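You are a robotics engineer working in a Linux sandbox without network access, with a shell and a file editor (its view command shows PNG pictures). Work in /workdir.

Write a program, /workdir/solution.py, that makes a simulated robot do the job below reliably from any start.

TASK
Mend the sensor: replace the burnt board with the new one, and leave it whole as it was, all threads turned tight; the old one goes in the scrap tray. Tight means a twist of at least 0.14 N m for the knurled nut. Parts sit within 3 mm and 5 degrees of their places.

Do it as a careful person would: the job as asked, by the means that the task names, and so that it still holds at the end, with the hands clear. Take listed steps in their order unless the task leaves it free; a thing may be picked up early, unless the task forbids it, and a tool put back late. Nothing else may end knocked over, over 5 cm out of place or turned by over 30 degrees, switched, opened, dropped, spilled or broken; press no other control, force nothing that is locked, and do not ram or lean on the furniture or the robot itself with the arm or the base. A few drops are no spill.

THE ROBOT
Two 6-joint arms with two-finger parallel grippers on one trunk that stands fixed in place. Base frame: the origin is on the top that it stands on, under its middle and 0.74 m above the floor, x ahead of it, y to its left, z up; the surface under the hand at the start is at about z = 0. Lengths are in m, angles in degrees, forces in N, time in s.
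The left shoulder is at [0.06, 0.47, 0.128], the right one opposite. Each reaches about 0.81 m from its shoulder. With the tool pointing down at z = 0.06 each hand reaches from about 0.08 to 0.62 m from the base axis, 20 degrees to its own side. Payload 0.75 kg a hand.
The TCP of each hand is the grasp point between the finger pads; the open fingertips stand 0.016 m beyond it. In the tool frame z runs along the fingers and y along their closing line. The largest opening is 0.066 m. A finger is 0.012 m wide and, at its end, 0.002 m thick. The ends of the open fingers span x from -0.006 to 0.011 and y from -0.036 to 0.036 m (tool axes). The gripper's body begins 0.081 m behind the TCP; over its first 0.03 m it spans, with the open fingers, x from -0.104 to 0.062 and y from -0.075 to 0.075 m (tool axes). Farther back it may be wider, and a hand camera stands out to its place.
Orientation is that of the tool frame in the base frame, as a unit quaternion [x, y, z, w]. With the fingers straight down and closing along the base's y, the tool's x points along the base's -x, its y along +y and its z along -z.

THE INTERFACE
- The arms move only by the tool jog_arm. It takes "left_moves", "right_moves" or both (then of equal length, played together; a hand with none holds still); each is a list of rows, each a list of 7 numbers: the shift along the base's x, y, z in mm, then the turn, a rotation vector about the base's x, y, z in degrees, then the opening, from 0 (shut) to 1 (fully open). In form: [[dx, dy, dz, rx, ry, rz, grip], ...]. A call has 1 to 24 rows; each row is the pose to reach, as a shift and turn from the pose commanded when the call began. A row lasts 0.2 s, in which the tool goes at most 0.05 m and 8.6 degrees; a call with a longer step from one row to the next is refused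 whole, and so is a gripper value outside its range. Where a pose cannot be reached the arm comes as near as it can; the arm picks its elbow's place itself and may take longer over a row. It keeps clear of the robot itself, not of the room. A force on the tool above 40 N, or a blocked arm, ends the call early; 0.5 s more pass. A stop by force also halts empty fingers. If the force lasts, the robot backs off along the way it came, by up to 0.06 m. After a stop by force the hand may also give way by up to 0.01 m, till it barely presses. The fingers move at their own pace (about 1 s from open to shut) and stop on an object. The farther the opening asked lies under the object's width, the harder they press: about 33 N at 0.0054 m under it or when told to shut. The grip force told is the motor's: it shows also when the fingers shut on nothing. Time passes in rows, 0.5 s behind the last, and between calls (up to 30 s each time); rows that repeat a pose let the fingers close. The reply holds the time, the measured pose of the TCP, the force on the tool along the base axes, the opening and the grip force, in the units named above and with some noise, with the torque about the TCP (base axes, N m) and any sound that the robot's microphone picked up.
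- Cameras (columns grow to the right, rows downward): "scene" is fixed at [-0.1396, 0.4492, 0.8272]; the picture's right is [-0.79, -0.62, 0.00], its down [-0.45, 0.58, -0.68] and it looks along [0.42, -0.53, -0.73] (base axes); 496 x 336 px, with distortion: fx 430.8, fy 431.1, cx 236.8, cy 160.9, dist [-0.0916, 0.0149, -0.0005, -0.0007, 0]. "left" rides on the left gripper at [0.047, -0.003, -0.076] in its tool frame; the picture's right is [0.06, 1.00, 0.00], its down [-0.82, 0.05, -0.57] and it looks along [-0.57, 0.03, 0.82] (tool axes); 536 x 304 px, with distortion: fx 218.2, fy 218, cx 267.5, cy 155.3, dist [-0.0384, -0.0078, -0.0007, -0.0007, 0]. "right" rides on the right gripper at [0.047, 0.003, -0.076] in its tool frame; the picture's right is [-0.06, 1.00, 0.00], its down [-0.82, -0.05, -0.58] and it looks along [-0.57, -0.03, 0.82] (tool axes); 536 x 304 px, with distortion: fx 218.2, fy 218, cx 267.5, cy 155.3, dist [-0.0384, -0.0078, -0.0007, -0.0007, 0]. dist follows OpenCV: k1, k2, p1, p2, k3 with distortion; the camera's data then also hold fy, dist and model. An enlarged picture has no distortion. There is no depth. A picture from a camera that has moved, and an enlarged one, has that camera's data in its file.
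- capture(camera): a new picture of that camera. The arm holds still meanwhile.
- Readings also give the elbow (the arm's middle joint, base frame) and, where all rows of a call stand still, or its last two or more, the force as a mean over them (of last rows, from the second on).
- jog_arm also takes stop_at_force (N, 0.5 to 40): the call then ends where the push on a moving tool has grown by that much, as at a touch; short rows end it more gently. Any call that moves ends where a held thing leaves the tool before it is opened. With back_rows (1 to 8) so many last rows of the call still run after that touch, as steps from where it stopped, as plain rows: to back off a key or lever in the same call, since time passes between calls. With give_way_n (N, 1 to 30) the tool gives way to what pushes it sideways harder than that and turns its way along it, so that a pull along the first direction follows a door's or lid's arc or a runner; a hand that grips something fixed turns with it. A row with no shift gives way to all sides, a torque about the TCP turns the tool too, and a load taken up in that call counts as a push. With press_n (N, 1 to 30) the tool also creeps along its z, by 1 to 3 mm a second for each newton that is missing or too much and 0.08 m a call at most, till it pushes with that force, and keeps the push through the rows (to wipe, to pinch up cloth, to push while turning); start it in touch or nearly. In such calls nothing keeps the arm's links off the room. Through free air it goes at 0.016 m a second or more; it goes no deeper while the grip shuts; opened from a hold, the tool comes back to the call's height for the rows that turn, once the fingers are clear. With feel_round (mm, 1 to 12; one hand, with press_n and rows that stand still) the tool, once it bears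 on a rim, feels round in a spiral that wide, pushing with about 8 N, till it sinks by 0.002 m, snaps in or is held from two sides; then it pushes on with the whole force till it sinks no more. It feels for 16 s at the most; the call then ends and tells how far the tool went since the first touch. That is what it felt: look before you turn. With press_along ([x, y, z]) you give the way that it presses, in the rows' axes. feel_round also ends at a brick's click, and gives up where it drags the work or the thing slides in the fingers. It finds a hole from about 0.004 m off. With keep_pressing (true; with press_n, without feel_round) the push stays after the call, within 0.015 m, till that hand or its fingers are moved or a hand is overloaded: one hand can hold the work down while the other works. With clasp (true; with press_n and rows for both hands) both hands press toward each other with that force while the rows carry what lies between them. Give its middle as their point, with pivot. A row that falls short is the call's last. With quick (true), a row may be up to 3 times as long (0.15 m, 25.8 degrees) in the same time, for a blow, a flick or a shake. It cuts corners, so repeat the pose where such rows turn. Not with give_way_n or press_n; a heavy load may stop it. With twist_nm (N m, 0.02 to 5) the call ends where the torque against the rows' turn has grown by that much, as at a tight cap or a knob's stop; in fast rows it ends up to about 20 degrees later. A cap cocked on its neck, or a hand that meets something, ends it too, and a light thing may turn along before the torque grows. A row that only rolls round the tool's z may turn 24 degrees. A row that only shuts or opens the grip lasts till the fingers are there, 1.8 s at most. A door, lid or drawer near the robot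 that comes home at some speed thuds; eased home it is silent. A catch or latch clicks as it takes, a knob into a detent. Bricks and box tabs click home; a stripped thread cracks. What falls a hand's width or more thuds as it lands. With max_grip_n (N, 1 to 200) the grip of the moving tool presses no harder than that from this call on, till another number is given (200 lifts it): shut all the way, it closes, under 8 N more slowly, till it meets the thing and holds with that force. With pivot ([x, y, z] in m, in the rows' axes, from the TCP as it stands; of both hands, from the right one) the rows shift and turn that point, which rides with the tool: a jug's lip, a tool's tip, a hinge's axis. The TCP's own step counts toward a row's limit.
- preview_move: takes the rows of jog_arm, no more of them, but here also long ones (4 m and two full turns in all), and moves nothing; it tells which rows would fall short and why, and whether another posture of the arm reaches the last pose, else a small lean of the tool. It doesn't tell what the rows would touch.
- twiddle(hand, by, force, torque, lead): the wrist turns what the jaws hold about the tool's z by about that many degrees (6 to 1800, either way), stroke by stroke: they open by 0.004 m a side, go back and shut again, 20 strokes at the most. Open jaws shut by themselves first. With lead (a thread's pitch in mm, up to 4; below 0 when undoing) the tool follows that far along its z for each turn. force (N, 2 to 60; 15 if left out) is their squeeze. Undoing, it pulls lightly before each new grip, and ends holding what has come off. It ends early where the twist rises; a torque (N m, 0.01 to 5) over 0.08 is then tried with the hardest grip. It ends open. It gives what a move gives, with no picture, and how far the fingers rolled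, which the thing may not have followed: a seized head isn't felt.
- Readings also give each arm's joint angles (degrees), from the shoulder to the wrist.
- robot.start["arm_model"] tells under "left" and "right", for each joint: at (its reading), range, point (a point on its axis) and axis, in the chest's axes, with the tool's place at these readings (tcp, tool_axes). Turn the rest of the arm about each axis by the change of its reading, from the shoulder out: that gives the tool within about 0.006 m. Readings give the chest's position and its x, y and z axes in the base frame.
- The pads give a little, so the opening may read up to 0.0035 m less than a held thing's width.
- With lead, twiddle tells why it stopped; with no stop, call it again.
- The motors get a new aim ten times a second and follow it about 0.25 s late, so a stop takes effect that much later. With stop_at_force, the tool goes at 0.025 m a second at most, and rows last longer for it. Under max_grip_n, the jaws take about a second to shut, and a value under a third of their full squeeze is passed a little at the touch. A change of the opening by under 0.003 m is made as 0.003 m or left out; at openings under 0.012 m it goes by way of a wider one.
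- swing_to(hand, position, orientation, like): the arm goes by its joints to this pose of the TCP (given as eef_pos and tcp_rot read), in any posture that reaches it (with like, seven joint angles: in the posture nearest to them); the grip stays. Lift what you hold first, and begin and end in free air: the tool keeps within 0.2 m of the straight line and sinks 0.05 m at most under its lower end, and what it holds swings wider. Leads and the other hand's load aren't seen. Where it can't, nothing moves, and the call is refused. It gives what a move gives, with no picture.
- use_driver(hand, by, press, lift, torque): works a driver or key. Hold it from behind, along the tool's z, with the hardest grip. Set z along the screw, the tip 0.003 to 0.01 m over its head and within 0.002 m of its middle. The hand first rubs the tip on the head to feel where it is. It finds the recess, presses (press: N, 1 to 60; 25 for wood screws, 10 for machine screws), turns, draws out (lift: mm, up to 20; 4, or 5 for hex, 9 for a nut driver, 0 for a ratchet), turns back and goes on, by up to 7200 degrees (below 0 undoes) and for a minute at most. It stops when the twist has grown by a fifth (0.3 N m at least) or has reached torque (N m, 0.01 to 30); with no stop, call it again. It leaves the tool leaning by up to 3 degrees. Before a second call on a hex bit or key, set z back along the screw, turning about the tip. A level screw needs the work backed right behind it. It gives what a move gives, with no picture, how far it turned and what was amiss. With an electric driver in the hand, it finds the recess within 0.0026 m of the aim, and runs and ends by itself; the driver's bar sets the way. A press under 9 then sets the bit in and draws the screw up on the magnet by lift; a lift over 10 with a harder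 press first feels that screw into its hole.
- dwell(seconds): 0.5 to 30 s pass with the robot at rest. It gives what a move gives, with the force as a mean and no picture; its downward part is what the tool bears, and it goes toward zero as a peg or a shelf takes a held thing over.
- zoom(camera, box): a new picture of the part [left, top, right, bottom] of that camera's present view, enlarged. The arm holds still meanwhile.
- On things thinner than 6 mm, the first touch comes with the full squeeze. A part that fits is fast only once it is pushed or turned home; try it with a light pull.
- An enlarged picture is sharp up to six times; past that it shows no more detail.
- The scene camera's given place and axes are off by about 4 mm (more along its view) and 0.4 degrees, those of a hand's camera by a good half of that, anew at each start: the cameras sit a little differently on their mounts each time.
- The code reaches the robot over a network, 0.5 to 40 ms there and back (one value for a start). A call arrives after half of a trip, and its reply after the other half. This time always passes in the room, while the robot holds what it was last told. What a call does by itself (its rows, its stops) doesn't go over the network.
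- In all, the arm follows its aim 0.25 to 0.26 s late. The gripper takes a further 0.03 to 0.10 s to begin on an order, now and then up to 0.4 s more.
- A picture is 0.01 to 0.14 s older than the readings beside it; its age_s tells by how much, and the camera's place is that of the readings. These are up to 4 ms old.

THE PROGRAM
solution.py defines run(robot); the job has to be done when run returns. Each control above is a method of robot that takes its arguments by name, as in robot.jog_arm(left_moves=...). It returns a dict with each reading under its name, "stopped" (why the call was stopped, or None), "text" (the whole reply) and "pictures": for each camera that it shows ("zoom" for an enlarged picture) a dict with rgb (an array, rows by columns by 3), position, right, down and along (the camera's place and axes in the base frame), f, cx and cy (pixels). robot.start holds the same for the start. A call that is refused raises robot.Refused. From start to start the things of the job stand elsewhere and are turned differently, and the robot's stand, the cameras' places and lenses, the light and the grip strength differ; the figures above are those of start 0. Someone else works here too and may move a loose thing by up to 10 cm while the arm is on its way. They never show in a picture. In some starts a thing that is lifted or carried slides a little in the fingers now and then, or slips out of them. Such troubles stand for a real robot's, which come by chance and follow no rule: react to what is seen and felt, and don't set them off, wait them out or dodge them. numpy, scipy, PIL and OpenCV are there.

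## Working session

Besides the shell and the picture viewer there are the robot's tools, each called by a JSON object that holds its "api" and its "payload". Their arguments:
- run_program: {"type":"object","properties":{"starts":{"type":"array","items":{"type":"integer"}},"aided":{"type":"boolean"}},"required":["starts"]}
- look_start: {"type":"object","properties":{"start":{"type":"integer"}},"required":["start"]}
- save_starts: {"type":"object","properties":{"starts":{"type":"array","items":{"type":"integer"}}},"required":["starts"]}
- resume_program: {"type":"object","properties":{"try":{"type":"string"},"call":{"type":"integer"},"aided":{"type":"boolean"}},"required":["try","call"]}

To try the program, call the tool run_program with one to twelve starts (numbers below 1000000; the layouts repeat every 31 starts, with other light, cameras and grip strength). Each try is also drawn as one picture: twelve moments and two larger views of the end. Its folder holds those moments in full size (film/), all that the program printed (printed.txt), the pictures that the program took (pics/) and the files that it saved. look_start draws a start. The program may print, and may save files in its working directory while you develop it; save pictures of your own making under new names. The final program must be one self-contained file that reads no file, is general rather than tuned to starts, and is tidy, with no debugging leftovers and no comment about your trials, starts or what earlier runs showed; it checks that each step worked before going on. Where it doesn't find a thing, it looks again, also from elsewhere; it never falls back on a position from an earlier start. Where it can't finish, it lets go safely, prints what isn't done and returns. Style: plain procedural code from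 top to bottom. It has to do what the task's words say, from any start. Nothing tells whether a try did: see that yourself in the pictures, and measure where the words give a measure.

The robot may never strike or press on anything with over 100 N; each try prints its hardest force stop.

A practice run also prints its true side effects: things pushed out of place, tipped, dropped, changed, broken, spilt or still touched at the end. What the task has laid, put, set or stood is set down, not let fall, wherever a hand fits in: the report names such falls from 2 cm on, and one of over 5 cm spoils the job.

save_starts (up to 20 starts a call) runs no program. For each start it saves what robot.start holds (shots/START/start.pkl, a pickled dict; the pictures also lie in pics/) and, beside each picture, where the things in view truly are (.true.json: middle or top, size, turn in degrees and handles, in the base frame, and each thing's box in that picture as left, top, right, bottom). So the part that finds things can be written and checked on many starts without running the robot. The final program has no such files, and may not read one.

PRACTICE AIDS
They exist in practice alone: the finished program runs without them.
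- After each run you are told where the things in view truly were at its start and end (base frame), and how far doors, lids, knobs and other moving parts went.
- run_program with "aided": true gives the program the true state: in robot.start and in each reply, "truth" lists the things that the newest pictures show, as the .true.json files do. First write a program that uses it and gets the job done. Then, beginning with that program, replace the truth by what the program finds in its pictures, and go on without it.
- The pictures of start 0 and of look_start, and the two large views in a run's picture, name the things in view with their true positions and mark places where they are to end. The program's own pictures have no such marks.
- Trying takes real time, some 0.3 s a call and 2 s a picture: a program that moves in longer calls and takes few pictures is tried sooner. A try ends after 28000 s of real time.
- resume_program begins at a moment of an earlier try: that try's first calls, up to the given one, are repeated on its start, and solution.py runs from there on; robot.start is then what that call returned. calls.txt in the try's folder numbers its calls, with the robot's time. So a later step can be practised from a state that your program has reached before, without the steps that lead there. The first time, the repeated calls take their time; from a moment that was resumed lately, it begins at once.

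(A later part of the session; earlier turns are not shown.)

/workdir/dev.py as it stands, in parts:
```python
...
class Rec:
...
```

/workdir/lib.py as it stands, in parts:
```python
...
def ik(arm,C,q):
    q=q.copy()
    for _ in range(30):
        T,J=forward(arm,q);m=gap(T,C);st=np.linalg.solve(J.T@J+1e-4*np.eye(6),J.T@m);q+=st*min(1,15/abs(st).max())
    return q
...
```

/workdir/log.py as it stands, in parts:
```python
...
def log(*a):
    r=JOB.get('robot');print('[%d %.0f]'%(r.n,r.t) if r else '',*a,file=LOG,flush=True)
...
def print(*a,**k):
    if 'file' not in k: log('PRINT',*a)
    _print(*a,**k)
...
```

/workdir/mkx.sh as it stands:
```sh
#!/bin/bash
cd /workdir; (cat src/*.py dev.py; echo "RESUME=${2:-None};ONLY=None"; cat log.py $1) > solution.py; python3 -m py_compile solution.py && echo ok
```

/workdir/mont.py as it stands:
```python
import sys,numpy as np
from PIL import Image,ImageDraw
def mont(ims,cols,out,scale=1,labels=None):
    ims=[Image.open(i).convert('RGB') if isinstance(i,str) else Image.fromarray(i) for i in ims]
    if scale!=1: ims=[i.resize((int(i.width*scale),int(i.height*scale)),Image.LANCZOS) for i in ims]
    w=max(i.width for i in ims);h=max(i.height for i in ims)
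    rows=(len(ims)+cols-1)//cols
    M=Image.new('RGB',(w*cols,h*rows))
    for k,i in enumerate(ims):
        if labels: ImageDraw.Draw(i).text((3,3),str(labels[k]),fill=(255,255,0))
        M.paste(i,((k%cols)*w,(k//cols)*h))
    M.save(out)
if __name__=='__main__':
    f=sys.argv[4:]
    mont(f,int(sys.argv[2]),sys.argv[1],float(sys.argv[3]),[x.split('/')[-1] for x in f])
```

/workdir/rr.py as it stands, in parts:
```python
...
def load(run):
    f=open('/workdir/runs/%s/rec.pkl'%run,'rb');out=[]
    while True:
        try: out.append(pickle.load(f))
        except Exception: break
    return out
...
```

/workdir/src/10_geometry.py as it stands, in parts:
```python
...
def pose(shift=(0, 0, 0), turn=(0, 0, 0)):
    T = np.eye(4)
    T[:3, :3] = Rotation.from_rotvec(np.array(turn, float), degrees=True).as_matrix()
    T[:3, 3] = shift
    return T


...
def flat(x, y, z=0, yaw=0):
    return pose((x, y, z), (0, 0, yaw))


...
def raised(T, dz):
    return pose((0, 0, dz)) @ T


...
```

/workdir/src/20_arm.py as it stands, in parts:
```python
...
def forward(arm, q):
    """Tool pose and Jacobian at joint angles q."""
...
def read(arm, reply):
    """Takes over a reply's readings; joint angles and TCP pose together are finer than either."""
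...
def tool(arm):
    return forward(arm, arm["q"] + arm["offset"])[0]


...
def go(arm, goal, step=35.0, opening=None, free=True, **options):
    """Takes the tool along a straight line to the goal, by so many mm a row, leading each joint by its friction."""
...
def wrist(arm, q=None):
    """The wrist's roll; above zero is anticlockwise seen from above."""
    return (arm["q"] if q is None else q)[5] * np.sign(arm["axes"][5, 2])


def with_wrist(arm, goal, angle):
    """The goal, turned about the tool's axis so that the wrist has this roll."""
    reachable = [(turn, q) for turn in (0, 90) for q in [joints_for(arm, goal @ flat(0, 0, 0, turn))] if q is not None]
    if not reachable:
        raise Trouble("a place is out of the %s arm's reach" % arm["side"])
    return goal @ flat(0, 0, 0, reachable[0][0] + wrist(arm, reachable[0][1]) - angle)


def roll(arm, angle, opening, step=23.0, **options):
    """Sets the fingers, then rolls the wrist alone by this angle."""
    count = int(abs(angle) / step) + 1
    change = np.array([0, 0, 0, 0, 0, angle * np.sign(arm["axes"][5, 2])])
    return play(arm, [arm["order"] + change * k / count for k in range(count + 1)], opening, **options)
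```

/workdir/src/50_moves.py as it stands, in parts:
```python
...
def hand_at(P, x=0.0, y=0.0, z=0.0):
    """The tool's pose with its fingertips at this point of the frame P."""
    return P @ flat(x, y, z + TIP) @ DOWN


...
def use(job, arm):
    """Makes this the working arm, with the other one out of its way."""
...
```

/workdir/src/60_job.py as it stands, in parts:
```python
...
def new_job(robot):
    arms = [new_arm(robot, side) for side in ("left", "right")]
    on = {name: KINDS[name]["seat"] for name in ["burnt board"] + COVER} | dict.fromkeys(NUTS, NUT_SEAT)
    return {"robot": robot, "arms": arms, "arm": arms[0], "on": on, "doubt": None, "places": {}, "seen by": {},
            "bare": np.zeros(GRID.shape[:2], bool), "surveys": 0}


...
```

View /workdir/m.png

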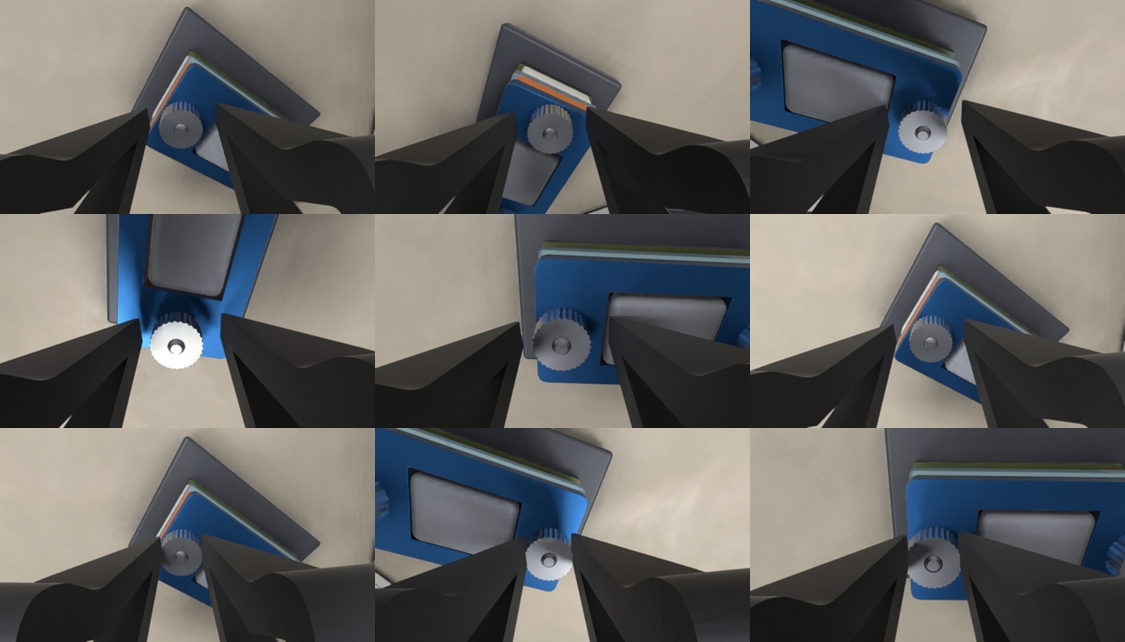

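View /workdir/runs/016_start13/film.png

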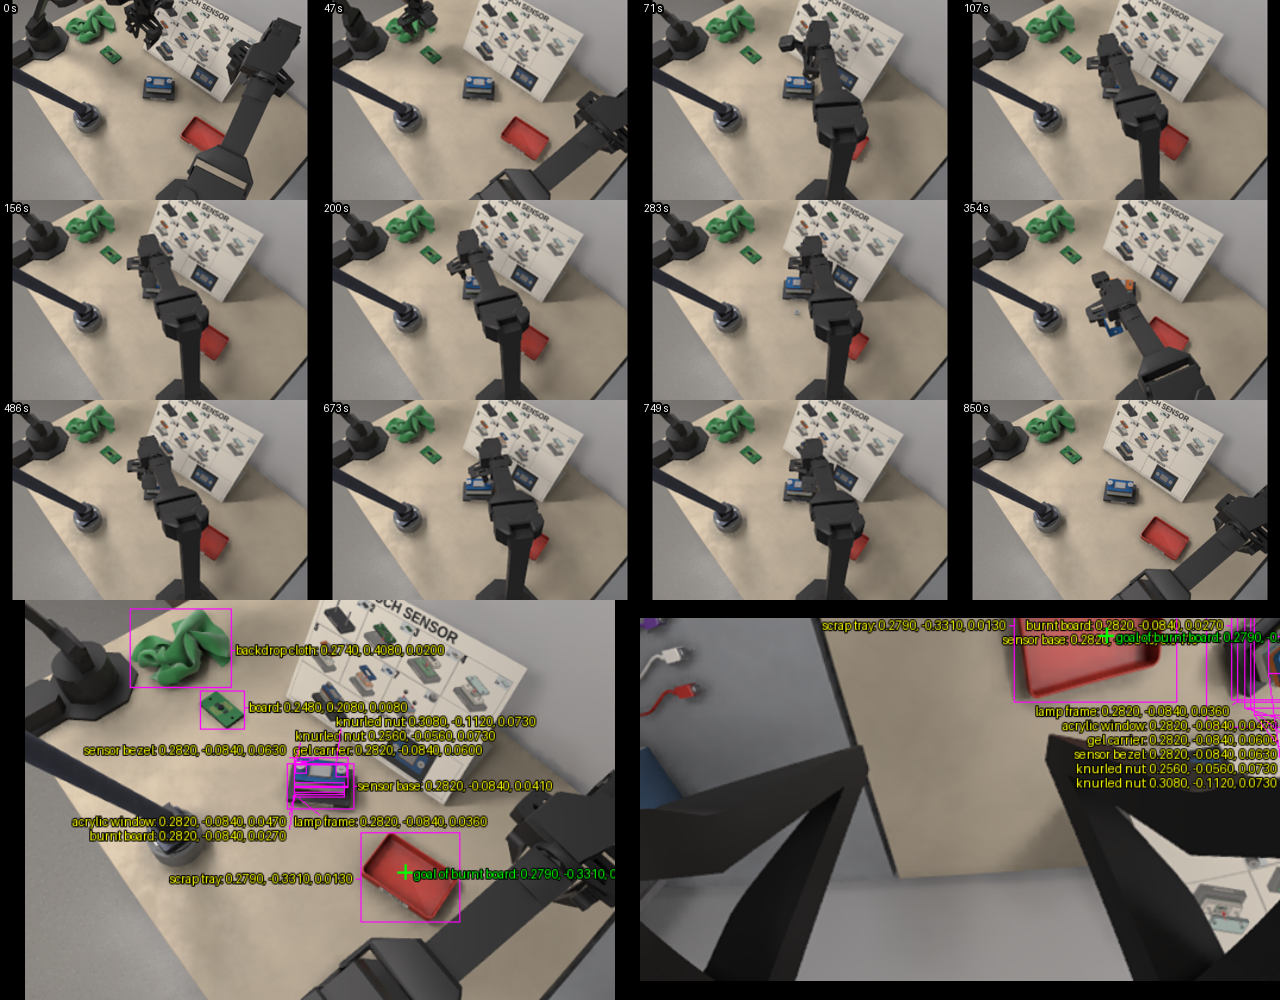

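```bash
cd /workdir; grep -v -e cand -e mount runs/016_start13/log.txt | sed -n '140,235p' | cut -c1-170
```

```text
[277 391]   grasp True (-2.3 0.3 -18.9 -0.2 0.1 -0.6) [(289, -77, 76, -44.0, 0)] [(289, -76, 0, -44.0, 0)]
[278 393]   go z61 (-0.7 -0.3 0.8 -0.2 -0.1 -0.1) F(1.5 2.2 7.9) Tz-0.09 w49.2 
[283 398]    rec 0.00 n551 (0.8 0.5 0.4 -0.6 0.8 -0.1) tilt 1.0
[283 398]    rec 0.83 n676 (0.9 0.6 0.3 0.1 0.1 -0.0) tilt 0.1
[285 399]    rec 0.00 n545 (0.4 -0.2 -0.0 -0.4 0.1 -0.1) tilt 0.4
[285 399]    rec 0.82 n669 (-1.8 -0.2 0.3 0.0 0.9 0.0) tilt 0.9
[285 399]    rec 0.77 n418 (0.2 0.0 -0.3 0.1 0.4 0.1) tilt 0.4
[285 399]  located right sensor (292.1 -73.4 0.5 135.3) [(289, -76, 0, -44.0, 0)] {} 5
[285 399] STEP 5 screw the near nut on
[288 403]    rec 0.66 n96 (0.1 0.1 -0.9 0.3 0.9 0.0) tilt 0.9
[290 405]    rec 0.59 n94 (-0.0 0.8 0.8 0.2 0.4 0.0) tilt 0.4
[290 405]  located right near nut (219.8 -137.7 -0.1 -115.9) [(217, -140, 0, -71.0, 0), (255, -181, 0, -57.0, 0)]  5
[293 407]   settle True (0.9 0.0 0.8 -0.3 0.6 -0.1)
[294 409]   go z5 (0.5 0.4 1.2 -0.1 -0.0 0.3) F(0.5 1.1 2.6) Tz-0.05 w42.0 
[299 413]   settle True (0.0 -0.1 -0.0 0.4 -0.1 -0.0)
[301 415]   shut near nut (220.1 -136.9 20.8) F(-0.4 1.0 -0.5) Tz-0.05 w18.8 
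[302 416]   go z20 (0.4 3.8 1.9 0.4 -0.3 0.2) F(1.1 0.9 -5.4) Tz0.01 w18.8 
[305 420]    rec 0.55 n156 (-0.8 0.4 -0.3 0.4 0.8 0.0) tilt 0.9
[307 422]    rec 0.61 n67 (-0.5 0.2 -0.1 0.2 1.3 0.0) tilt 1.4
[307 422]   grasp True (0.6 0.2 -21.1 0.2 0.6 -0.0) [(262, -49, 97, 0.0, 0), (255, -181, 0, -57.0, 0)] [(289, -76, 0, -44.0, 0)]
[310 425]   settle True (0.1 0.2 -1.2 -0.4 -0.1 -0.1)
[311 427]   go z80 (-0.9 -0.4 -2.0 -0.0 0.2 -0.1) F(1.5 2.0 5.2) Tz0.00 w18.8 
[312 427]    rec 0.57 n67 (-0.1 0.0 0.1 0.6 0.9 -0.0) tilt 1.1
[312 427]   grasp True (0.6 0.2 -21.0 0.8 1.5 -0.0) [(261, -50, 73, 0.0, 0), (255, -181, 0, -57.0, 0)] [(289, -76, 0, -44.0, 0)]
[313 428]   go z77 (-0.9 -0.5 0.5 0.1 0.4 0.0) F(-5.8 -10.7 1.1) Tz-0.01 w18.8 
[318 433]    rec 0.78 n677 (1.1 0.8 0.2 -0.0 -0.0 0.3) tilt 0.0
[318 433]    rec 0.84 n703 (1.1 0.8 0.1 0.0 -0.0 0.3) tilt 0.0
[320 434]    rec 0.78 n669 (-2.3 -0.1 0.2 0.0 1.0 -0.1) tilt 1.0
[320 434]    rec 0.82 n704 (-2.1 -0.1 0.2 0.0 0.9 -0.1) tilt 0.9
[320 434]    rec 0.74 n91 (0.2 -0.1 2.4 -0.0 -0.4 -0.0) tilt 0.5
[320 434]  located right sensor (291.7 -73.8 0.3 135.5) [(289, -76, 0, -44.0, 0)] {'near nut': np.float64(72.4)} 6
[326 440]   settle True (-0.8 0.4 -1.2 -0.7 1.0 0.5)
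[327 442]   go z77 (-1.4 0.5 -3.1 -0.1 0.1 0.4) F(0.1 1.2 3.5) Tz-0.02 w32.0 
[330 444]   settle True (-0.2 -0.8 0.8 -0.1 -0.4 -0.0)
[332 446]   shut near nut (263.9 -48.3 94.1) F(3.0 6.1 0.7) Tz0.02 w18.8 
[333 447]   go z76 (0.1 -0.1 2.0 0.0 0.0 -0.0) F(1.9 4.2 12.0) Tz-0.05 w18.8 
[334 451]   roll -330 wr-164 sl0.9 (264.2 -48.5 93.0) F(0.5 2.5 9.2) Tz-0.01 w18.8 
[341 459]   settle False (-2.2 -2.6 -4.2 -0.8 0.4 0.2)
[343 461]   shut near nut (262.7 -49.7 88.4) F(-2.9 -7.3 -0.3) Tz0.03 w17.6 
[344 462]   go z70 (0.1 -0.1 2.0 0.0 0.1 -0.0) F(-5.1 -11.0 8.6) Tz-0.03 w17.6 
[345 466]   roll -330 wr-164 sl0.6 (264.1 -50.5 87.2) F(-3.7 -9.3 6.6) Tz0.05 w17.6 
[352 475]   settle True (0.8 0.4 -1.0 -0.4 0.7 0.3)
[354 477]   shut near nut (264.8 -47.3 91.0) F(2.0 4.7 5.0) Tz-0.01 w18.4 
[355 481]   roll -330 wr-164 sl0.5 (263.4 -47.3 89.9) F(1.3 1.8 0.3) Tz0.05 w17.6 
[360 488]   settle True (0.4 -0.2 0.9 0.2 -0.1 -0.0)
[362 490]   shut near nut (264.7 -47.0 92.6) F(1.9 4.3 3.1) Tz-0.02 w18.4 
[364 498]   roll -330 wr-165 sl0.3 (260.8 -47.7 91.5) F(-3.9 -5.4 -5.6) Tz0.04 w18.4 
[368 504]   settle True (-0.1 -0.2 -0.2 0.3 -1.0 0.1)
[370 506]   shut near nut (262.5 -46.8 91.3) F(0.6 1.5 0.6) Tz0.01 w17.6 
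[372 516]   roll -330 wr-165 sl0.5 (257.1 -44.9 90.2) F(-1.6 -0.1 -0.5) Tz0.05 w17.2 
[379 525]   settle True (-0.4 -0.4 0.5 0.7 -0.9 -0.3)
[381 527] PRINT Trying again: the fingers did not get the near nut
[386 535]    rec 0.76 n676 (5.7 4.6 0.2 0.6 -1.2 4.0) tilt 1.3
[386 535]    rec 0.74 n701 (5.7 4.6 0.1 0.5 -1.2 4.0) tilt 1.3
[388 536]    rec 0.78 n668 (-1.2 0.6 -0.0 0.6 0.2 -0.2) tilt 0.6
[388 536]    rec 0.75 n703 (-1.2 0.6 -0.1 0.6 0.2 -0.2) tilt 0.6
[388 536]    rec 0.70 n91 (0.1 0.4 -0.9 -0.1 -0.2 -0.0) tilt 0.2
[388 536]  located right sensor (286.6 -74.2 0.2 139.3) [(283, -76, 0, -40.0, 0)] {'near nut': np.float64(69.1)} 6
[390 538]   go z105 (-4.2 -1.7 -5.1 -0.3 -0.0 0.3) F(-3.3 -7.4 -0.7) Tz0.02 w31.6 
[395 543]   settle True (0.4 0.7 2.0 -0.6 -0.1 0.0)
[396 544]   go z75 (-0.8 -1.9 -0.9 -0.7 0.3 -0.1) F(0.2 1.9 2.4) Tz0.06 w31.6 
[398 546]   settle True (-0.1 0.5 0.0 0.3 -0.1 0.0)
[400 548]   shut near nut (256.6 -49.9 89.4) F(1.8 4.7 0.3) Tz-0.06 w18.4 
[402 556]   roll -330 wr-165 sl0.3 (255.6 -50.8 88.8) F(0.8 3.5 -0.2) Tz0.01 w18.4 
[406 562]   settle True (0.2 -0.3 -0.1 0.5 -0.2 0.1)
[408 564]   shut near nut (257.1 -49.3 90.5) F(1.3 5.4 0.8) Tz0.01 w17.6 
[411 572]   roll -4 wr-49 sl2.0 (254.1 -49.7 89.9) F(1.2 2.3 -3.3) Tz0.19 w17.6 
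[412 573]   roll -4 wr-53 sl2.4 (254.1 -49.5 89.9) F(-0.6 -1.0 -3.4) Tz0.17 w17.6 
[413 574]   roll -4 wr-57 sl2.5 (254.2 -49.4 89.9) F(0.6 0.9 -2.0) Tz0.22 w17.6 
[414 575]   roll -4 wr-61 sl2.7 (254.1 -49.2 89.9) F(0.6 1.5 -2.0) Tz0.22 w17.6 
[415 576]   roll -4 wr-64 sl2.7 (254.2 -49.0 89.9) F(0.1 0.6 -2.6) Tz0.27 w17.6 
[416 577]   roll -4 wr-69 sl2.6 (254.3 -48.8 90.0) F(0.0 1.5 -2.1) Tz0.28 w17.6 
[422 587]    rec 0.77 n678 (1.3 0.5 0.1 0.1 0.1 -0.6) tilt 0.2
[422 587]    rec 0.75 n702 (2.9 0.5 0.2 0.1 -1.1 -0.6) tilt 1.1
[424 588]    rec 0.78 n668 (-0.7 -0.3 -0.2 0.1 0.2 -0.1) tilt 0.2
[424 588]    rec 0.76 n703 (-0.6 -0.3 -0.2 0.1 0.2 -0.1) tilt 0.2
[424 588]    rec 0.65 n91 (0.1 0.1 -2.2 -0.0 -0.3 -0.0) tilt 0.3
[424 588]  located right sensor (285.8 -73.5 -0.1 138.6) [(282, -76, 0, -41.0, 0)] {'near nut': np.float64(67.8)} 6
[424 588] STEP 6 screw the far nut on
[425 589]   go z105 (-0.4 0.0 6.9 0.9 -0.8 -0.4) F(0.0 0.6 -4.7) Tz0.02 w65.6 
[427 593]    rec 0.67 n96 (-0.5 0.3 -0.6 0.2 0.7 0.0) tilt 0.8
[429 594]    rec 0.57 n94 (-0.1 0.4 0.7 0.2 0.5 0.0) tilt 0.5
[429 594]  located right far nut (257.5 -178.6 0.1 -124.8) [(254, -51, 67, -21.0, 0), (255, -181, 0, -57.0, 0)]  6
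[431 596]   settle True (0.3 -1.0 0.4 -0.0 0.4 -0.2)
[432 598]   go z5 (-1.8 -0.6 -1.6 0.0 0.2 -0.1) F(0.4 1.0 3.3) Tz-0.05 w41.6 
[433 598]   settle True (0.3 0.1 -0.8 0.3 -0.4 0.1)
[435 601]   shut far nut (256.5 -177.3 19.9) F(1.4 2.4 0.2) Tz-0.02 w17.6 
[436 602]   go z19 (0.9 2.2 -0.8 0.5 -0.2 0.2) F(0.4 0.2 -5.7) Tz0.04 w17.6 
[439 607]    rec 0.51 n164 (3.4 -6.8 -1.8 -2.8 -1.7 -0.4) tilt 3.3
[439 607] PRINT Trying again: the sensor no longer stands where it did
[441 609]   go z108 (0.5 0.2 2.0 0.2 -0.3 0.0) F(1.6 1.8 -3.6) Tz0.02 w17.6 
[441 609]  spot far nut (350.0 -180.0 -90.0)
[444 612]    rec 0.67 n60 (-0.4 0.1 -0.3 0.2 1.4 -0.0) tilt 1.3
[444 612]   grasp True (0.4 0.1 -20.0 0.0 0.5 -0.1) [(254, -51, 67, -21.0, 0), (343, -186, 39, -22.0, 0)] [(282, -76, 0, -41.0, 0)]
[446 616]   go z3 (-1.7 -0.5 2.1 -0.1 0.2 0.3) F(0.6 0.7 10.7) Tz-0.01 w17.6 
[452 623]    rec 0.79 n704 (1.6 0.3 0.4 0.1 -1.1 0.1) tilt 1.1
```

```bash
cd /workdir; cat > v10.py <<'E'
from lib import *
import sys
run,base,a,b=sys.argv[1],sys.argv[2],int(sys.argv[3]),int(sys.argv[4])
job=pickle.load(open('/workdir/runs/'+base,'rb'))[1]
for n,(name,kw,rep) in enumerate(rr.load(run)):
    if name!='jog_arm' or isinstance(rep,str): continue
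    arm=job['arms']['right_moves' in kw];rows=np.array(kw[arm['side']+'_moves'])
    C=forward(arm,arm['order'])[0]
    for r in rows:
        G=pose(r[:3]+C[:3,3])@pose(turn=r[3:6])@pose(-C[:3,3])@C
        arm['order']=ik(arm,G,arm['order'])
    read(arm,rep)
    if rep['stopped']: arm['order']=arm['q']
    if a<=n<=b: print(n,len(rows),'o',arm['order'],'o-q',arm['order']-arm['q'],tool(arm)[:3,3].round(1),arm['force'],np.array(rep[arm['side']+'_torque']),'w%.0f'%arm['width'])
E
python3 v10.py 017_start13 016_start13/job1_56.pkl 8 56
```

```text
8 12 o [ 66.27  25.49  77.5   -4.22  76.85 165.61] o-q [-0.11 -0.2  -0.29  0.18 -0.75  0.2 ] [262.5 -43.3 107.2] [-2.6 -5.9 -0.7] [ 0.16 -0.15  0.03] w32
9 1 o [ 66.09  24.12  76.54  -3.82  76.74 164.98] o-q [-0.24 -1.56 -0.09  0.12 -1.09 -0.42] [263.4 -38.7 113.3] [-0.3 -0.3 -4.4] [ 0.15 -0.16  0.01] w32
10 1 o [ 65.98  25.79  77.55  -4.47  77.37 164.98] o-q [-0.31 -0.05  0.53  0.15 -0.82 -0.41] [264.5 -42.6 109.9] [-0.4  1.4  1.6] [ 0.17 -0.01  0.  ] w32
11 1 o [ 65.98  25.79  77.55  -4.28  76.82 164.98] o-q [-0.19 -0.2   0.45  0.13 -1.39 -0.22] [264.5 -43.2 108.3] [-1.4 -1.6  2.1] [-0.21  0.    0.  ] w32
12 1 o [ 65.98  25.79  77.03  -4.04  76.35 164.98] o-q [-0.18 -0.23 -0.1   0.36 -1.37 -0.22] [265.3 -41.8 107.9] [-0.9 -5.1  0.1] [-0.18  0.07  0.  ] w32
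13 4 o [ 65.8   26.49  80.72  -3.57  72.55 164.68] o-q [-0.29 -0.31  0.62  0.35 -1.35 -0.5 ] [263.8 -42.5  86.2] [0.1 0.9 2.2] [-0.19  0.01  0.02] w32
14 1 o [ 65.8   25.32  79.86  -3.57  72.47 164.63] o-q [-0.29 -1.51 -0.26  0.25 -0.91 -0.55] [264.1 -40.8  85.9] [ 1.   1.4 -2.9] [-0.11 -0.05 -0.01] w32
15 1 o [ 65.8   24.87  79.64  -3.98  72.81 164.59] o-q [-0.32 -1.77 -0.17 -0.   -0.87 -0.2 ] [264.6 -40.4  89. ] [ 0.2  1.9 -4.9] [ 0.21 -0.02 -0.04] w32
16 1 o [ 65.8   24.68  79.57  -3.98  73.05 164.93] o-q [-0.32 -1.87 -0.1   0.12 -0.95 -0.26] [264.9 -40.9  90.5] [ 1.7  1.1 -5.1] [ 0.22 -0.01 -0.01] w32
17 1 o [ 65.97  25.69  80.07  -3.99  72.91 165.03] o-q [-0.13 -0.8   0.15  0.11 -0.62 -0.16] [265.2 -40.6  89.8] [2.9 4.8 1.2] [-0.13  0.06 -0.02] w32
19 5 o [65.97 25.69 80.07 -3.99 72.91 82.53] o-q [-0.27 -0.8  -0.07  0.21 -0.52 -0.69] [264.2 -40.9  88.7] [ 0.6  1.1 -0.9] [ 0.19 -0.05 -0.01] w32
21 5 o [65.97 25.69 80.07 -3.99 72.91  0.03] o-q [-0.22 -0.77 -0.6   0.   -0.1  -0.26] [263.4 -41.7  86.3] [ 3.3  5.6 -2.2] [ 0.09 -0.01 -0.03] w32
23 5 o [ 65.97  25.69  80.07  -3.99  72.91 -82.47] o-q [-0.15 -0.72 -0.62 -0.08 -0.28 -0.36] [263.3 -42.4  86.5] [ 0.6  1.6 -1.5] [ 0.01 -0.04 -0.01] w32
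25 5 o [  65.97   25.69   80.07   -3.99   72.91 -164.97] o-q [-0.07 -0.71 -0.37  0.03 -0.82 -0.45] [264.  -43.5  87.9] [ 0.3  1.  -1.3] [-0.06  0.07 -0.02] w32
27 16 o [ 65.97  25.69  80.07  -3.99  72.91 165.03] o-q [-0.08 -0.66 -0.34  0.15 -0.72  0.45] [264.6 -43.1  88.5] [-0.6 -1.6 -1.5] [-0.04 -0.06  0.  ] w32
28 1 o [ 65.97  24.76  79.89  -3.64  72.1  165.34] o-q [-0.08 -1.48 -0.53  0.09 -1.04  0.34] [264.1 -41.   89.3] [ 1.2  3.1 -3.2] [-0.17  0.03 -0.01] w32
29 1 o [ 65.97  24.62  79.79  -3.9   72.29 165.34] o-q [-0.05 -1.41 -0.55  0.14 -0.63 -0.15] [265.8 -40.4  91.4] [ 1.9  5.9 -2.2] [-0.14  0.12 -0.01] w32
30 1 o [ 66.04  24.62  79.79  -3.71  72.56 165.07] o-q [-0.02 -1.38 -0.56  0.1  -0.37 -0.33] [264.8 -40.1  91.6] [ 0.8  4.1 -3.2] [ 0.2  -0.07  0.01] w32
31 1 o [ 66.04  24.62  79.79  -3.91  72.81 164.83] o-q [-0.04 -1.37 -0.54 -0.09 -0.21 -0.38] [264.6 -40.2  91.8] [ 1.9  4.9 -2.7] [ 0.16 -0.02 -0.02] w32
32 1 o [ 66.04  25.74  79.79  -4.02  72.99 164.74] o-q [-0.05 -0.23 -0.54 -0.01 -0.44 -0.36] [264.5 -41.6  92. ] [ 0.  -0.4  1.2] [-0.07  0.1  -0.04] w32
33 1 o [ 66.04  25.84  79.79  -3.71  72.39 164.74] o-q [-0.14 -0.16 -0.34  0.29 -1.03 -0.36] [264.2 -40.4  92.8] [-3.3 -7.9 -0.7] [ 0.05  0.04 -0.01] w32
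34 1 o [ 66.03  25.13  80.3   -3.89  72.74 165.02] o-q [-0.17 -0.87  0.17  0.1  -0.67 -0.08] [264.  -40.3  92.8] [2.1 4.1 0.5] [ 0.08 -0.11  0.02] w32
36 2 o [ 66.03  25.13  80.3   -3.89  72.74 165.02] o-q [-0.05 -0.84  0.13  0.01 -0.61 -0.06] [264.7 -40.5  92.8] [3.  6.1 0. ] [-0.18  0.03 -0.03] w18
38 9 o [66.03 25.13 80.3  -3.89 72.74  0.02] o-q [-0.01 -0.54 -0.32 -0.1  -0.59 -0.39] [263.8 -42.2  93. ] [1.  4.5 3.7] [-0.2   0.03 -0.02] w18
40 9 o [  66.03   25.13   80.3    -3.89   72.74 -164.98] o-q [-0.09 -0.52 -0.22 -0.06 -0.58 -0.79] [263.5 -41.5  93.7] [-1.4 -0.3  0. ] [-0.06  0.12 -0.06] w18
42 16 o [ 66.03  25.13  80.3   -3.89  72.74 165.02] o-q [-0.02 -0.48 -0.38  0.11 -0.5   0.41] [264.4 -42.5  93.2] [-2.3 -5.6 -2.6] [ 0.2  -0.13  0.1 ] w32
43 1 o [ 66.03  25.47  81.3   -3.87  72.27 165.32] o-q [-0.05 -0.13  0.48  0.15 -0.94 -0.06] [264.  -43.   92.5] [0. 0. 3.] [ 0.06  0.09 -0.02] w32
44 1 o [ 66.03  25.63  81.3   -3.87  72.06 164.98] o-q [-0.1  -0.01  0.24  0.23 -1.04 -0.5 ] [263.5 -43.7  91. ] [1.1 2.1 2.8] [-0.19  0.13 -0.03] w32
45 1 o [ 66.03  25.63  80.8   -3.87  71.71 164.77] o-q [-0.09 -0.04 -0.38  0.17 -0.78 -0.32] [264.  -42.3  90.2] [-1.4 -3.   1.4] [-0.16  0.07 -0.02] w32
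46 1 o [ 65.97  24.8   81.36  -3.93  71.82 165.02] o-q [-0.15 -0.87 -0.05  0.11 -0.61 -0.08] [263.6 -43.   89.1] [ 2.8  6.3 -0.5] [ 0.11  0.   -0.01] w32
48 2 o [ 65.97  24.8   81.36  -3.93  71.82 165.02] o-q [-0.26 -0.8  -0.35  0.07 -0.59 -0.1 ] [262.1 -43.8  88.1] [ 2.4  6.3 -0.6] [-0.13  0.17  0.02] w18
50 9 o [65.97 24.8  81.36 -3.93 71.82  0.02] o-q [-0.34 -0.77 -0.3  -0.13 -0.32 -0.47] [261.4 -42.1  88.6] [1.8 6.4 0.7] [-0.19  0.01 -0.05] w18
52 9 o [  65.97   24.8    81.36   -3.93   71.82 -164.98] o-q [-0.37 -0.62 -0.46 -0.12 -0.88 -0.77] [260.  -44.5  89.1] [-3.6 -6.6 -0.6] [ 0.28  0.07 -0.02] w18
54 16 o [ 65.97  24.8   81.36  -3.93  71.82 165.02] o-q [-0.19 -0.6  -0.31  0.17 -0.62  0.1 ] [263. -44.  90.] [0.4 2.4 0.8] [-0.04  0.09 -0.02] w32
55 1 o [ 65.81  23.93  81.26  -3.93  71.82 165.14] o-q [-0.34 -1.5  -0.16  0.2  -0.86 -0.23] [263.4 -43.8  91. ] [ 0.3 -1.2 -3.7] [ 0.22 -0.03  0.03] w32
56 1 o [ 65.75  23.93  81.26  -4.23  71.82 165.  ] o-q [-0.35 -1.47 -0.1  -0.01 -0.7  -0.38] [264.3 -43.3  91.5] [ 4.1  8.8 -0.4] [-0.18  0.18  0.03] w32
```

```bash
cd /workdir; cat > exp2.py <<'E'
def run(robot):
    robot=Rec(robot);job=new_job(robot);JOB.update(job)
    arm=use(job,job['arms'][1])
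    def sh(tag): log(tag,'wr%.0f'%wrist(arm),'o-q',(arm['order']-arm['q']).round(2),'sag',arm['sag'].round(2),tool(arm)[:3,3].round(1))
    goal=with_wrist(arm,hand_at(flat(280,-120),z=150),-165)
    go(arm,raised(goal,30));go(arm,goal,7);sh('down')
    for k in range(6):
        read(arm,robot.dwell(seconds=1+k));sh('dwell')
    for d in (1,-1,1):
        for k in range(8):
            roll(arm,d*41.25,32);sh('roll')
    go(arm,raised(goal,20),7);sh('up')
    for k in range(6):
        read(arm,robot.dwell(seconds=1+k));sh('dwell')
E
./mkx.sh exp2.py
```

```text
ok
```

{"api": "run_program", "payload": {"starts": [13,16], "aided": true}}

```text
start 13: the program ran to its end; ended at 124 s after 46 calls; force stops 0; side effects: none; picture: runs/018_start13/film.png
truly, at the start (base frame, m): sensor base middle [0.288, -0.07, 0.041], turned -45.0 degrees; board middle [0.248, 0.208, 0.008], turned -85.0 degrees; lamp frame middle [0.288, -0.07, 0.036], turned -45.0 degrees; acrylic window middle [0.288, -0.07, 0.047], turned -45.0 degrees; gel carrier middle [0.288, -0.07, 0.06], turned -45.0 degrees; sensor bezel middle [0.288, -0.07, 0.063], turned -45.0 degrees; knurled nut middle [0.261, -0.043, 0.073], turned -45.0 degrees; knurled nut middle [0.315, -0.097, 0.073], turned -45.0 degrees; burnt board middle [0.288, -0.07, 0.028], turned -45.0 degrees; scrap top [0.279, -0.331, 0.004], turned -78.0 degrees; touch sensor leaflet middle [0.505, -0.049, 0.133], turned -82.0 degrees; scrap tray middle [0.279, -0.331, 0.013], turned -78.0 degrees; backdrop cloth middle [0.274, 0.408, 0.02], its own corners [[0.173, 0.483, 0.005], [0.219, 0.387, 0.001], [0.324, 0.317, 0.001], [0.314, 0.528, 0.001]], 28% lying open
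truly, at the end (base frame, m): sensor base middle [0.288, -0.07, 0.041], turned -45.0 degrees; board middle [0.248, 0.208, 0.008], turned -85.0 degrees; lamp frame middle [0.288, -0.07, 0.036], turned -45.0 degrees; acrylic window middle [0.288, -0.07, 0.047], turned -45.0 degrees; gel carrier middle [0.288, -0.07, 0.06], turned -45.0 degrees; sensor bezel middle [0.288, -0.07, 0.063], turned -45.0 degrees; knurled nut middle [0.261, -0.043, 0.073], turned -45.0 degrees; knurled nut middle [0.315, -0.097, 0.073], turned -45.0 degrees; burnt board middle [0.288, -0.07, 0.028], turned -45.0 degrees; scrap top [0.279, -0.331, 0.004], turned -78.0 degrees; touch sensor leaflet middle [0.505, -0.049, 0.133], turned -82.0 degrees; backdrop cloth middle [0.274, 0.408, 0.02], its own corners [[0.173, 0.483, 0.005], [0.219, 0.387, 0.001], [0.324, 0.317, 0.001], [0.314, 0.528, 0.001]], 28% lying open; scrap tray middle [0.279, -0.331, 0.013], turned -78.0 degrees

start 16: the program ran to its end; ended at 121 s after 46 calls; force stops 0; side effects: none; picture: runs/018_start16/film.png
truly, at the start (base frame, m): sensor base middle [0.11, 0.196, 0.041], turned -137.0 degrees; board middle [0.294, 0.298, 0.008], turned -90.0 degrees; lamp frame middle [0.11, 0.196, 0.036], turned -137.0 degrees; acrylic window middle [0.11, 0.196, 0.047], turned -137.0 degrees; gel carrier middle [0.11, 0.196, 0.06], turned -137.0 degrees; sensor bezel middle [0.11, 0.196, 0.063], turned -137.0 degrees; knurled nut middle [0.138, 0.222, 0.073], turned -137.0 degrees; knurled nut middle [0.083, 0.17, 0.073], turned -137.0 degrees; burnt board middle [0.11, 0.196, 0.028], turned -137.0 degrees; scrap top [0.268, -0.2, 0.004], turned -60.0 degrees; scrap tray middle [0.268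, -0.2, 0.013], turned -60.0 degrees; backdrop cloth middle [0.324, 0.508, 0.02], its own corners [[0.223, 0.583, 0.005], [0.269, 0.487, 0.001], [0.374, 0.417, 0.001], [0.364, 0.628, 0.001]], 28% lying open; touch sensor leaflet middle [0.554, 0.133, 0.133], turned -92.0 degrees
truly, at the end (base frame, m): sensor base middle [0.11, 0.196, 0.041], turned -137.0 degrees; board middle [0.294, 0.298, 0.008], turned -90.0 degrees; lamp frame middle [0.11, 0.196, 0.036], turned -137.0 degrees; acrylic window middle [0.11, 0.196, 0.047], turned -137.0 degrees; gel carrier middle [0.11, 0.196, 0.06], turned -137.0 degrees; sensor bezel middle [0.11, 0.196, 0.063], turned -137.0 degrees; knurled nut middle [0.138, 0.222, 0.073], turned -137.0 degrees; knurled nut middle [0.083, 0.17, 0.073], turned -137.0 degrees; burnt board middle [0.11, 0.196, 0.028], turned -137.0 degrees; scrap top [0.268, -0.2, 0.004], turned -60.0 degrees; scrap tray middle [0.268, -0.2, 0.013], turned -60.0 degrees; backdrop cloth middle [0.324, 0.508, 0.02], its own corners [[0.223, 0.583, 0.005], [0.269, 0.487, 0.001], [0.374, 0.417, 0.001], [0.364, 0.628, 0.001]], 28% lying open; touch sensor leaflet middle [0.554, 0.133, 0.133], turned -92.0 degrees
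```

```bash
cd /workdir; for s in 13 16; do grep o-q runs/018_start$s/log.txt | sed 's/sag \[[^]]*\]//' | cut -c1-200;  grep o-q runs/018_start$s/log.txt | grep -e down -e up; done
```

```text
[3 10] down wr-166 o-q [-0.17 -0.02  0.27  0.29 -0.93 -0.44]  [ 282.5 -121.7  161.9]
[4 12] dwell wr-166 o-q [-0.17 -0.04  0.22  0.29 -0.88 -0.44]  [ 282.5 -121.8  161.5]
[5 14] dwell wr-166 o-q [-0.17 -0.05  0.14  0.29 -0.83 -0.44]  [ 282.4 -121.9  161. ]
[6 18] dwell wr-166 o-q [-0.22 -0.1   0.07  0.28 -0.83 -0.45]  [ 282.  -122.   160.3]
[7 22] dwell wr-166 o-q [-0.22 -0.16  0.03  0.29 -0.78 -0.42]  [ 282.  -121.9  159.7]
[8 28] dwell wr-166 o-q [-0.23 -0.23 -0.02  0.34 -0.72 -0.42]  [ 282.1 -121.9  158.9]
[9 34] dwell wr-166 o-q [-0.24 -0.28 -0.04  0.33 -0.71 -0.42]  [ 282.  -121.9  158.4]
[10 36] roll wr-125 o-q [-0.23 -0.26 -0.1   0.3  -0.58 -0.98]  [ 282.1 -121.8  158.2]
[11 37] roll wr-83 o-q [-0.19 -0.27 -0.12  0.2  -0.5  -0.63]  [ 282.2 -121.6  158.1]
[12 38] roll wr-42 o-q [-0.2  -0.27 -0.12  0.08 -0.51 -0.48]  [ 281.7 -121.3  158.1]
[13 39] roll wr-1 o-q [-0.18 -0.25 -0.11 -0.1  -0.51 -0.54]  [ 281.3 -121.   158.3]
[14 40] roll wr41 o-q [-0.18 -0.23 -0.16 -0.01 -0.49 -0.58]  [ 281.5 -121.3  158.2]
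[15 42] roll wr82 o-q [-0.14 -0.22 -0.17  0.01 -0.47 -0.53]  [ 281.8 -121.5  158.2]
[16 43] roll wr123 o-q [-0.08 -0.26 -0.15 -0.01 -0.93 -0.49]  [ 281.3 -123.   158. ]
[17 44] roll wr164 o-q [-0.1  -0.26 -0.13 -0.02 -0.91 -0.43]  [ 281.2 -122.8  158.1]
[18 45] roll wr124 o-q [-0.1  -0.26 -0.13 -0.02 -0.89  0.2 ]  [ 281.2 -122.7  158.1]
[19 46] roll wr82 o-q [-0.1  -0.28 -0.12 -0.02 -0.89  0.06]  [ 281.3 -122.6  158. ]
[20 47] roll wr42 o-q [-0.02 -0.3  -0.08 -0.18 -0.68  0.42]  [ 281.8 -121.8  158.1]
[21 49] roll wr0 o-q [-0.02 -0.3  -0.08 -0.08 -0.68  0.26]  [ 282.1 -122.   158.1]
[22 50] roll wr-41 o-q [-0.07 -0.33 -0.06 -0.01 -0.69  0.12]  [ 282.1 -121.9  158. ]
[23 51] roll wr-82 o-q [-0.07 -0.31 -0.06  0.01 -0.68  0.28]  [ 282.2 -122.   158.1]
[24 52] roll wr-124 o-q [-0.08 -0.32 -0.03  0.11 -0.74  0.01]  [ 282.3 -122.2  158.2]
[25 53] roll wr-165 o-q [-0.06 -0.32 -0.03  0.11 -0.73  0.17]  [ 282.4 -122.2  158.2]
[26 54] roll wr-124 o-q [-0.08 -0.33 -0.01  0.11 -0.72 -0.4 ]  [ 282.4 -122.1  158.2]
[27 56] roll wr-83 o-q [-0.1  -0.33 -0.01  0.27 -0.72 -0.82]  [ 282.8 -122.3  158.2]
[28 57] roll wr-42 o-q [-0.19 -0.31 -0.04  0.28 -0.57 -0.88]  [ 282.5 -121.6  158.2]
[29 58] roll wr-1 o-q [-0.17 -0.32 -0.3  -0.01 -0.41 -0.55]  [ 281.4 -121.6  156.8]
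[30 59] roll wr41 o-q [-0.12 -0.32 -0.3  -0.02 -0.42 -0.4 ]  [ 281.6 -121.8  156.8]
[31 60] roll wr82 o-q [ 0.01 -0.32 -0.28 -0.12 -0.5  -0.23]  [ 282.  -122.3  156.9]
[32 62] roll wr123 o-q [ 0.   -0.31 -0.27  0.06 -0.5  -0.68]  [ 282.5 -122.6  157. ]
[33 63] roll wr164 o-q [-0.05 -0.31 -0.26  0.2  -0.48 -0.63]  [ 282.7 -122.6  157.1]
[40 100] up wr-165 o-q [-0.03 -0.99 -0.16  0.13 -0.78  0.26]  [ 281.  -119.7  191.6]
[41 101] dwell wr-165 o-q [-0.02 -0.95 -0.17  0.12 -0.74  0.27]  [ 281.1 -119.6  191.8]
[42 104] dwell wr-165 o-q [-0.02 -0.93 -0.08  0.13 -0.75  0.27]  [ 281.3 -119.4  192.4]
[43 107] dwell wr-165 o-q [-0.03 -0.85 -0.1   0.14 -0.67  0.27]  [ 281.3 -119.3  192.9]
[44 112] dwell wr-165 o-q [-0.03 -0.8  -0.06  0.14 -0.67  0.26]  [ 281.3 -119.2  193.5]
[45 117] dwell wr-165 o-q [-0.04 -0.73 -0.06  0.12 -0.65  0.26]  [ 281.2 -119.1  194. ]
[46 124] dwell wr-165 o-q [-0.06 -0.69 -0.04  0.12 -0.65  0.26]  [ 281.1 -119.   194.4]
[3 10] down wr-166 o-q [-0.17 -0.02  0.27  0.29 -0.93 -0.44] sag [-0.28 -0.69 -0.22  0.05 -0.73  0.02] [ 282.5 -121.7  161.9]
[40 100] up wr-165 o-q [-0.03 -0.99 -0.16  0.13 -0.78  0.26] sag [-0.21 -0.69  0.33  0.05 -0.73  0.09] [ 281.  -119.7  191.6]
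[3 8] down wr-165 o-q [ 0.28 -0.33  0.98 -0.25 -1.21  0.37]  [ 277.3 -121.1  165. ]
[4 9] dwell wr-165 o-q [ 0.27 -0.33  0.89 -0.26 -1.15  0.37]  [ 277.1 -121.3  164.6]
[5 12] dwell wr-165 o-q [ 0.23 -0.37  0.81 -0.25 -1.12  0.39]  [ 276.8 -121.3  163.9]
[6 15] dwell wr-165 o-q [ 0.24 -0.41  0.7  -0.24 -1.09  0.39]  [ 276.7 -121.6  163. ]
[7 20] dwell wr-165 o-q [ 0.23 -0.45  0.68 -0.26 -1.05  0.39]  [ 276.6 -121.5  162.7]
[8 26] dwell wr-165 o-q [ 0.22 -0.48  0.57 -0.23 -1.04  0.39]  [ 276.5 -121.9  161.9]
[9 32] dwell wr-165 o-q [ 0.21 -0.55  0.58 -0.24 -1.04  0.39]  [ 276.4 -121.7  161.4]
[10 34] roll wr-125 o-q [ 0.16 -0.56  0.59 -0.05 -1.23 -0.07]  [ 276.3 -122.4  161.4]
[11 35] roll wr-83 o-q [ 0.16 -0.56  0.62  0.03 -1.21 -0.22]  [ 276.7 -122.4  161.5]
[12 36] roll wr-42 o-q [ 0.12 -0.59  0.6   0.04 -0.92 -0.36]  [ 277.  -121.4  161.2]
[13 37] roll wr-1 o-q [-0.01 -0.6   0.31 -0.02 -0.69 -0.12]  [ 275.8 -121.2  159.6]
[14 38] roll wr40 o-q [ 0.   -0.59  0.29  0.03 -0.72 -0.09]  [ 275.9 -121.5  159.6]
[15 39] roll wr82 o-q [ 0.14 -0.59  0.28 -0.19 -0.71 -0.05]  [ 276.  -121.6  159.6]
[16 40] roll wr123 o-q [ 0.15 -0.57  0.3  -0.16 -0.82  0.23]  [ 276.  -122.   159.8]
[17 42] roll wr164 o-q [ 0.19 -0.56  0.29 -0.25 -0.84  0.06]  [ 275.9 -122.1  159.9]
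[18 43] roll wr124 o-q [ 0.16 -0.55  0.29 -0.16 -0.83  0.82]  [ 276.  -122.1  159.9]
[19 44] roll wr82 o-q [ 0.17 -0.59  0.36 -0.17 -0.94  0.66]  [ 276.  -122.2  160. ]
[20 45] roll wr41 o-q [ 0.15 -0.59  0.4   0.02 -0.82  0.52]  [ 276.8 -121.9  160.2]
[21 46] roll wr-0 o-q [ 0.14 -0.57  0.4   0.03 -0.81  0.47]  [ 276.8 -121.9  160.3]
[22 47] roll wr-41 o-q [ 0.13 -0.6   0.43  0.13 -0.99  0.62]  [ 276.8 -122.5  160.3]
[23 48] roll wr-82 o-q [ 0.17 -0.58  0.46  0.14 -1.06  0.68]  [ 277.  -122.8  160.6]
[24 49] roll wr-124 o-q [ 0.16 -0.6   0.57  0.13 -1.23  0.42]  [ 276.8 -122.8  161. ]
[25 50] roll wr-165 o-q [ 0.18 -0.61  0.61  0.03 -1.29  0.37]  [ 276.6 -122.7  161.1]
[26 52] roll wr-124 o-q [ 0.15 -0.64  0.61 -0.05 -1.28  0.14]  [ 276.3 -122.4  160.9]
[27 53] roll wr-84 o-q [ 0.15 -0.62  0.58  0.04 -1.22 -0.43]  [ 276.6 -122.5  160.9]
[28 54] roll wr-42 o-q [ 0.12 -0.65  0.65  0.13 -1.15 -0.16]  [ 277.  -122.1  161. ]
[29 55] roll wr-1 o-q [ 0.14 -0.68  0.66  0.02 -1.18 -0.14]  [ 276.7 -122.   160.9]
[30 56] roll wr40 o-q [ 0.13 -0.62  0.58 -0.08 -0.91 -0.11]  [ 276.6 -121.2  160.9]
[31 57] roll wr82 o-q [ 0.12 -0.61  0.51 -0.08 -0.9   0.08]  [ 276.4 -121.4  160.6]
[32 58] roll wr123 o-q [ 0.14 -0.61  0.51 -0.17 -0.89 -0.16]  [ 276.3 -121.3  160.6]
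[33 60] roll wr164 o-q [ 0.17 -0.61  0.49 -0.15 -0.9  -0.03]  [ 276.5 -121.6  160.5]
[40 97] up wr-165 o-q [-0.07 -1.31  0.52  0.15 -1.2   0.48]  [ 279.2 -119.3  192.4]
[41 98] dwell wr-165 o-q [-0.06 -1.29  0.57  0.16 -1.19  0.49]  [ 279.4 -119.2  192.8]
[42 101] dwell wr-165 o-q [-0.04 -1.25  0.64  0.14 -1.22  0.46]  [ 279.5 -119.2  193.5]
[43 104] dwell wr-165 o-q [ 0.04 -1.21  0.73  0.05 -1.19  0.48]  [ 279.9 -118.9  194.2]
[44 109] dwell wr-165 o-q [ 0.05 -1.2   0.84  0.07 -1.2   0.4 ]  [ 280.3 -118.7  194.9]
[45 114] dwell wr-165 o-q [ 0.06 -1.17  0.93  0.08 -1.32  0.4 ]  [ 280.3 -118.9  195.6]
[46 121] dwell wr-165 o-q [ 0.12 -1.12  0.95  0.04 -1.32  0.38]  [ 280.5 -119.   196.1]
[3 8] down wr-165 o-q [ 0.28 -0.33  0.98 -0.25 -1.21  0.37] sag [ 0.3  -1.15  0.49  0.11 -1.01  0.53] [ 277.3 -121.1  165. ]
[40 97] up wr-165 o-q [-0.07 -1.31  0.52  0.15 -1.2   0.48] sag [ 0.11 -0.64  1.01  0.11 -1.01  0.31] [ 279.2 -119.3  192.4]
```

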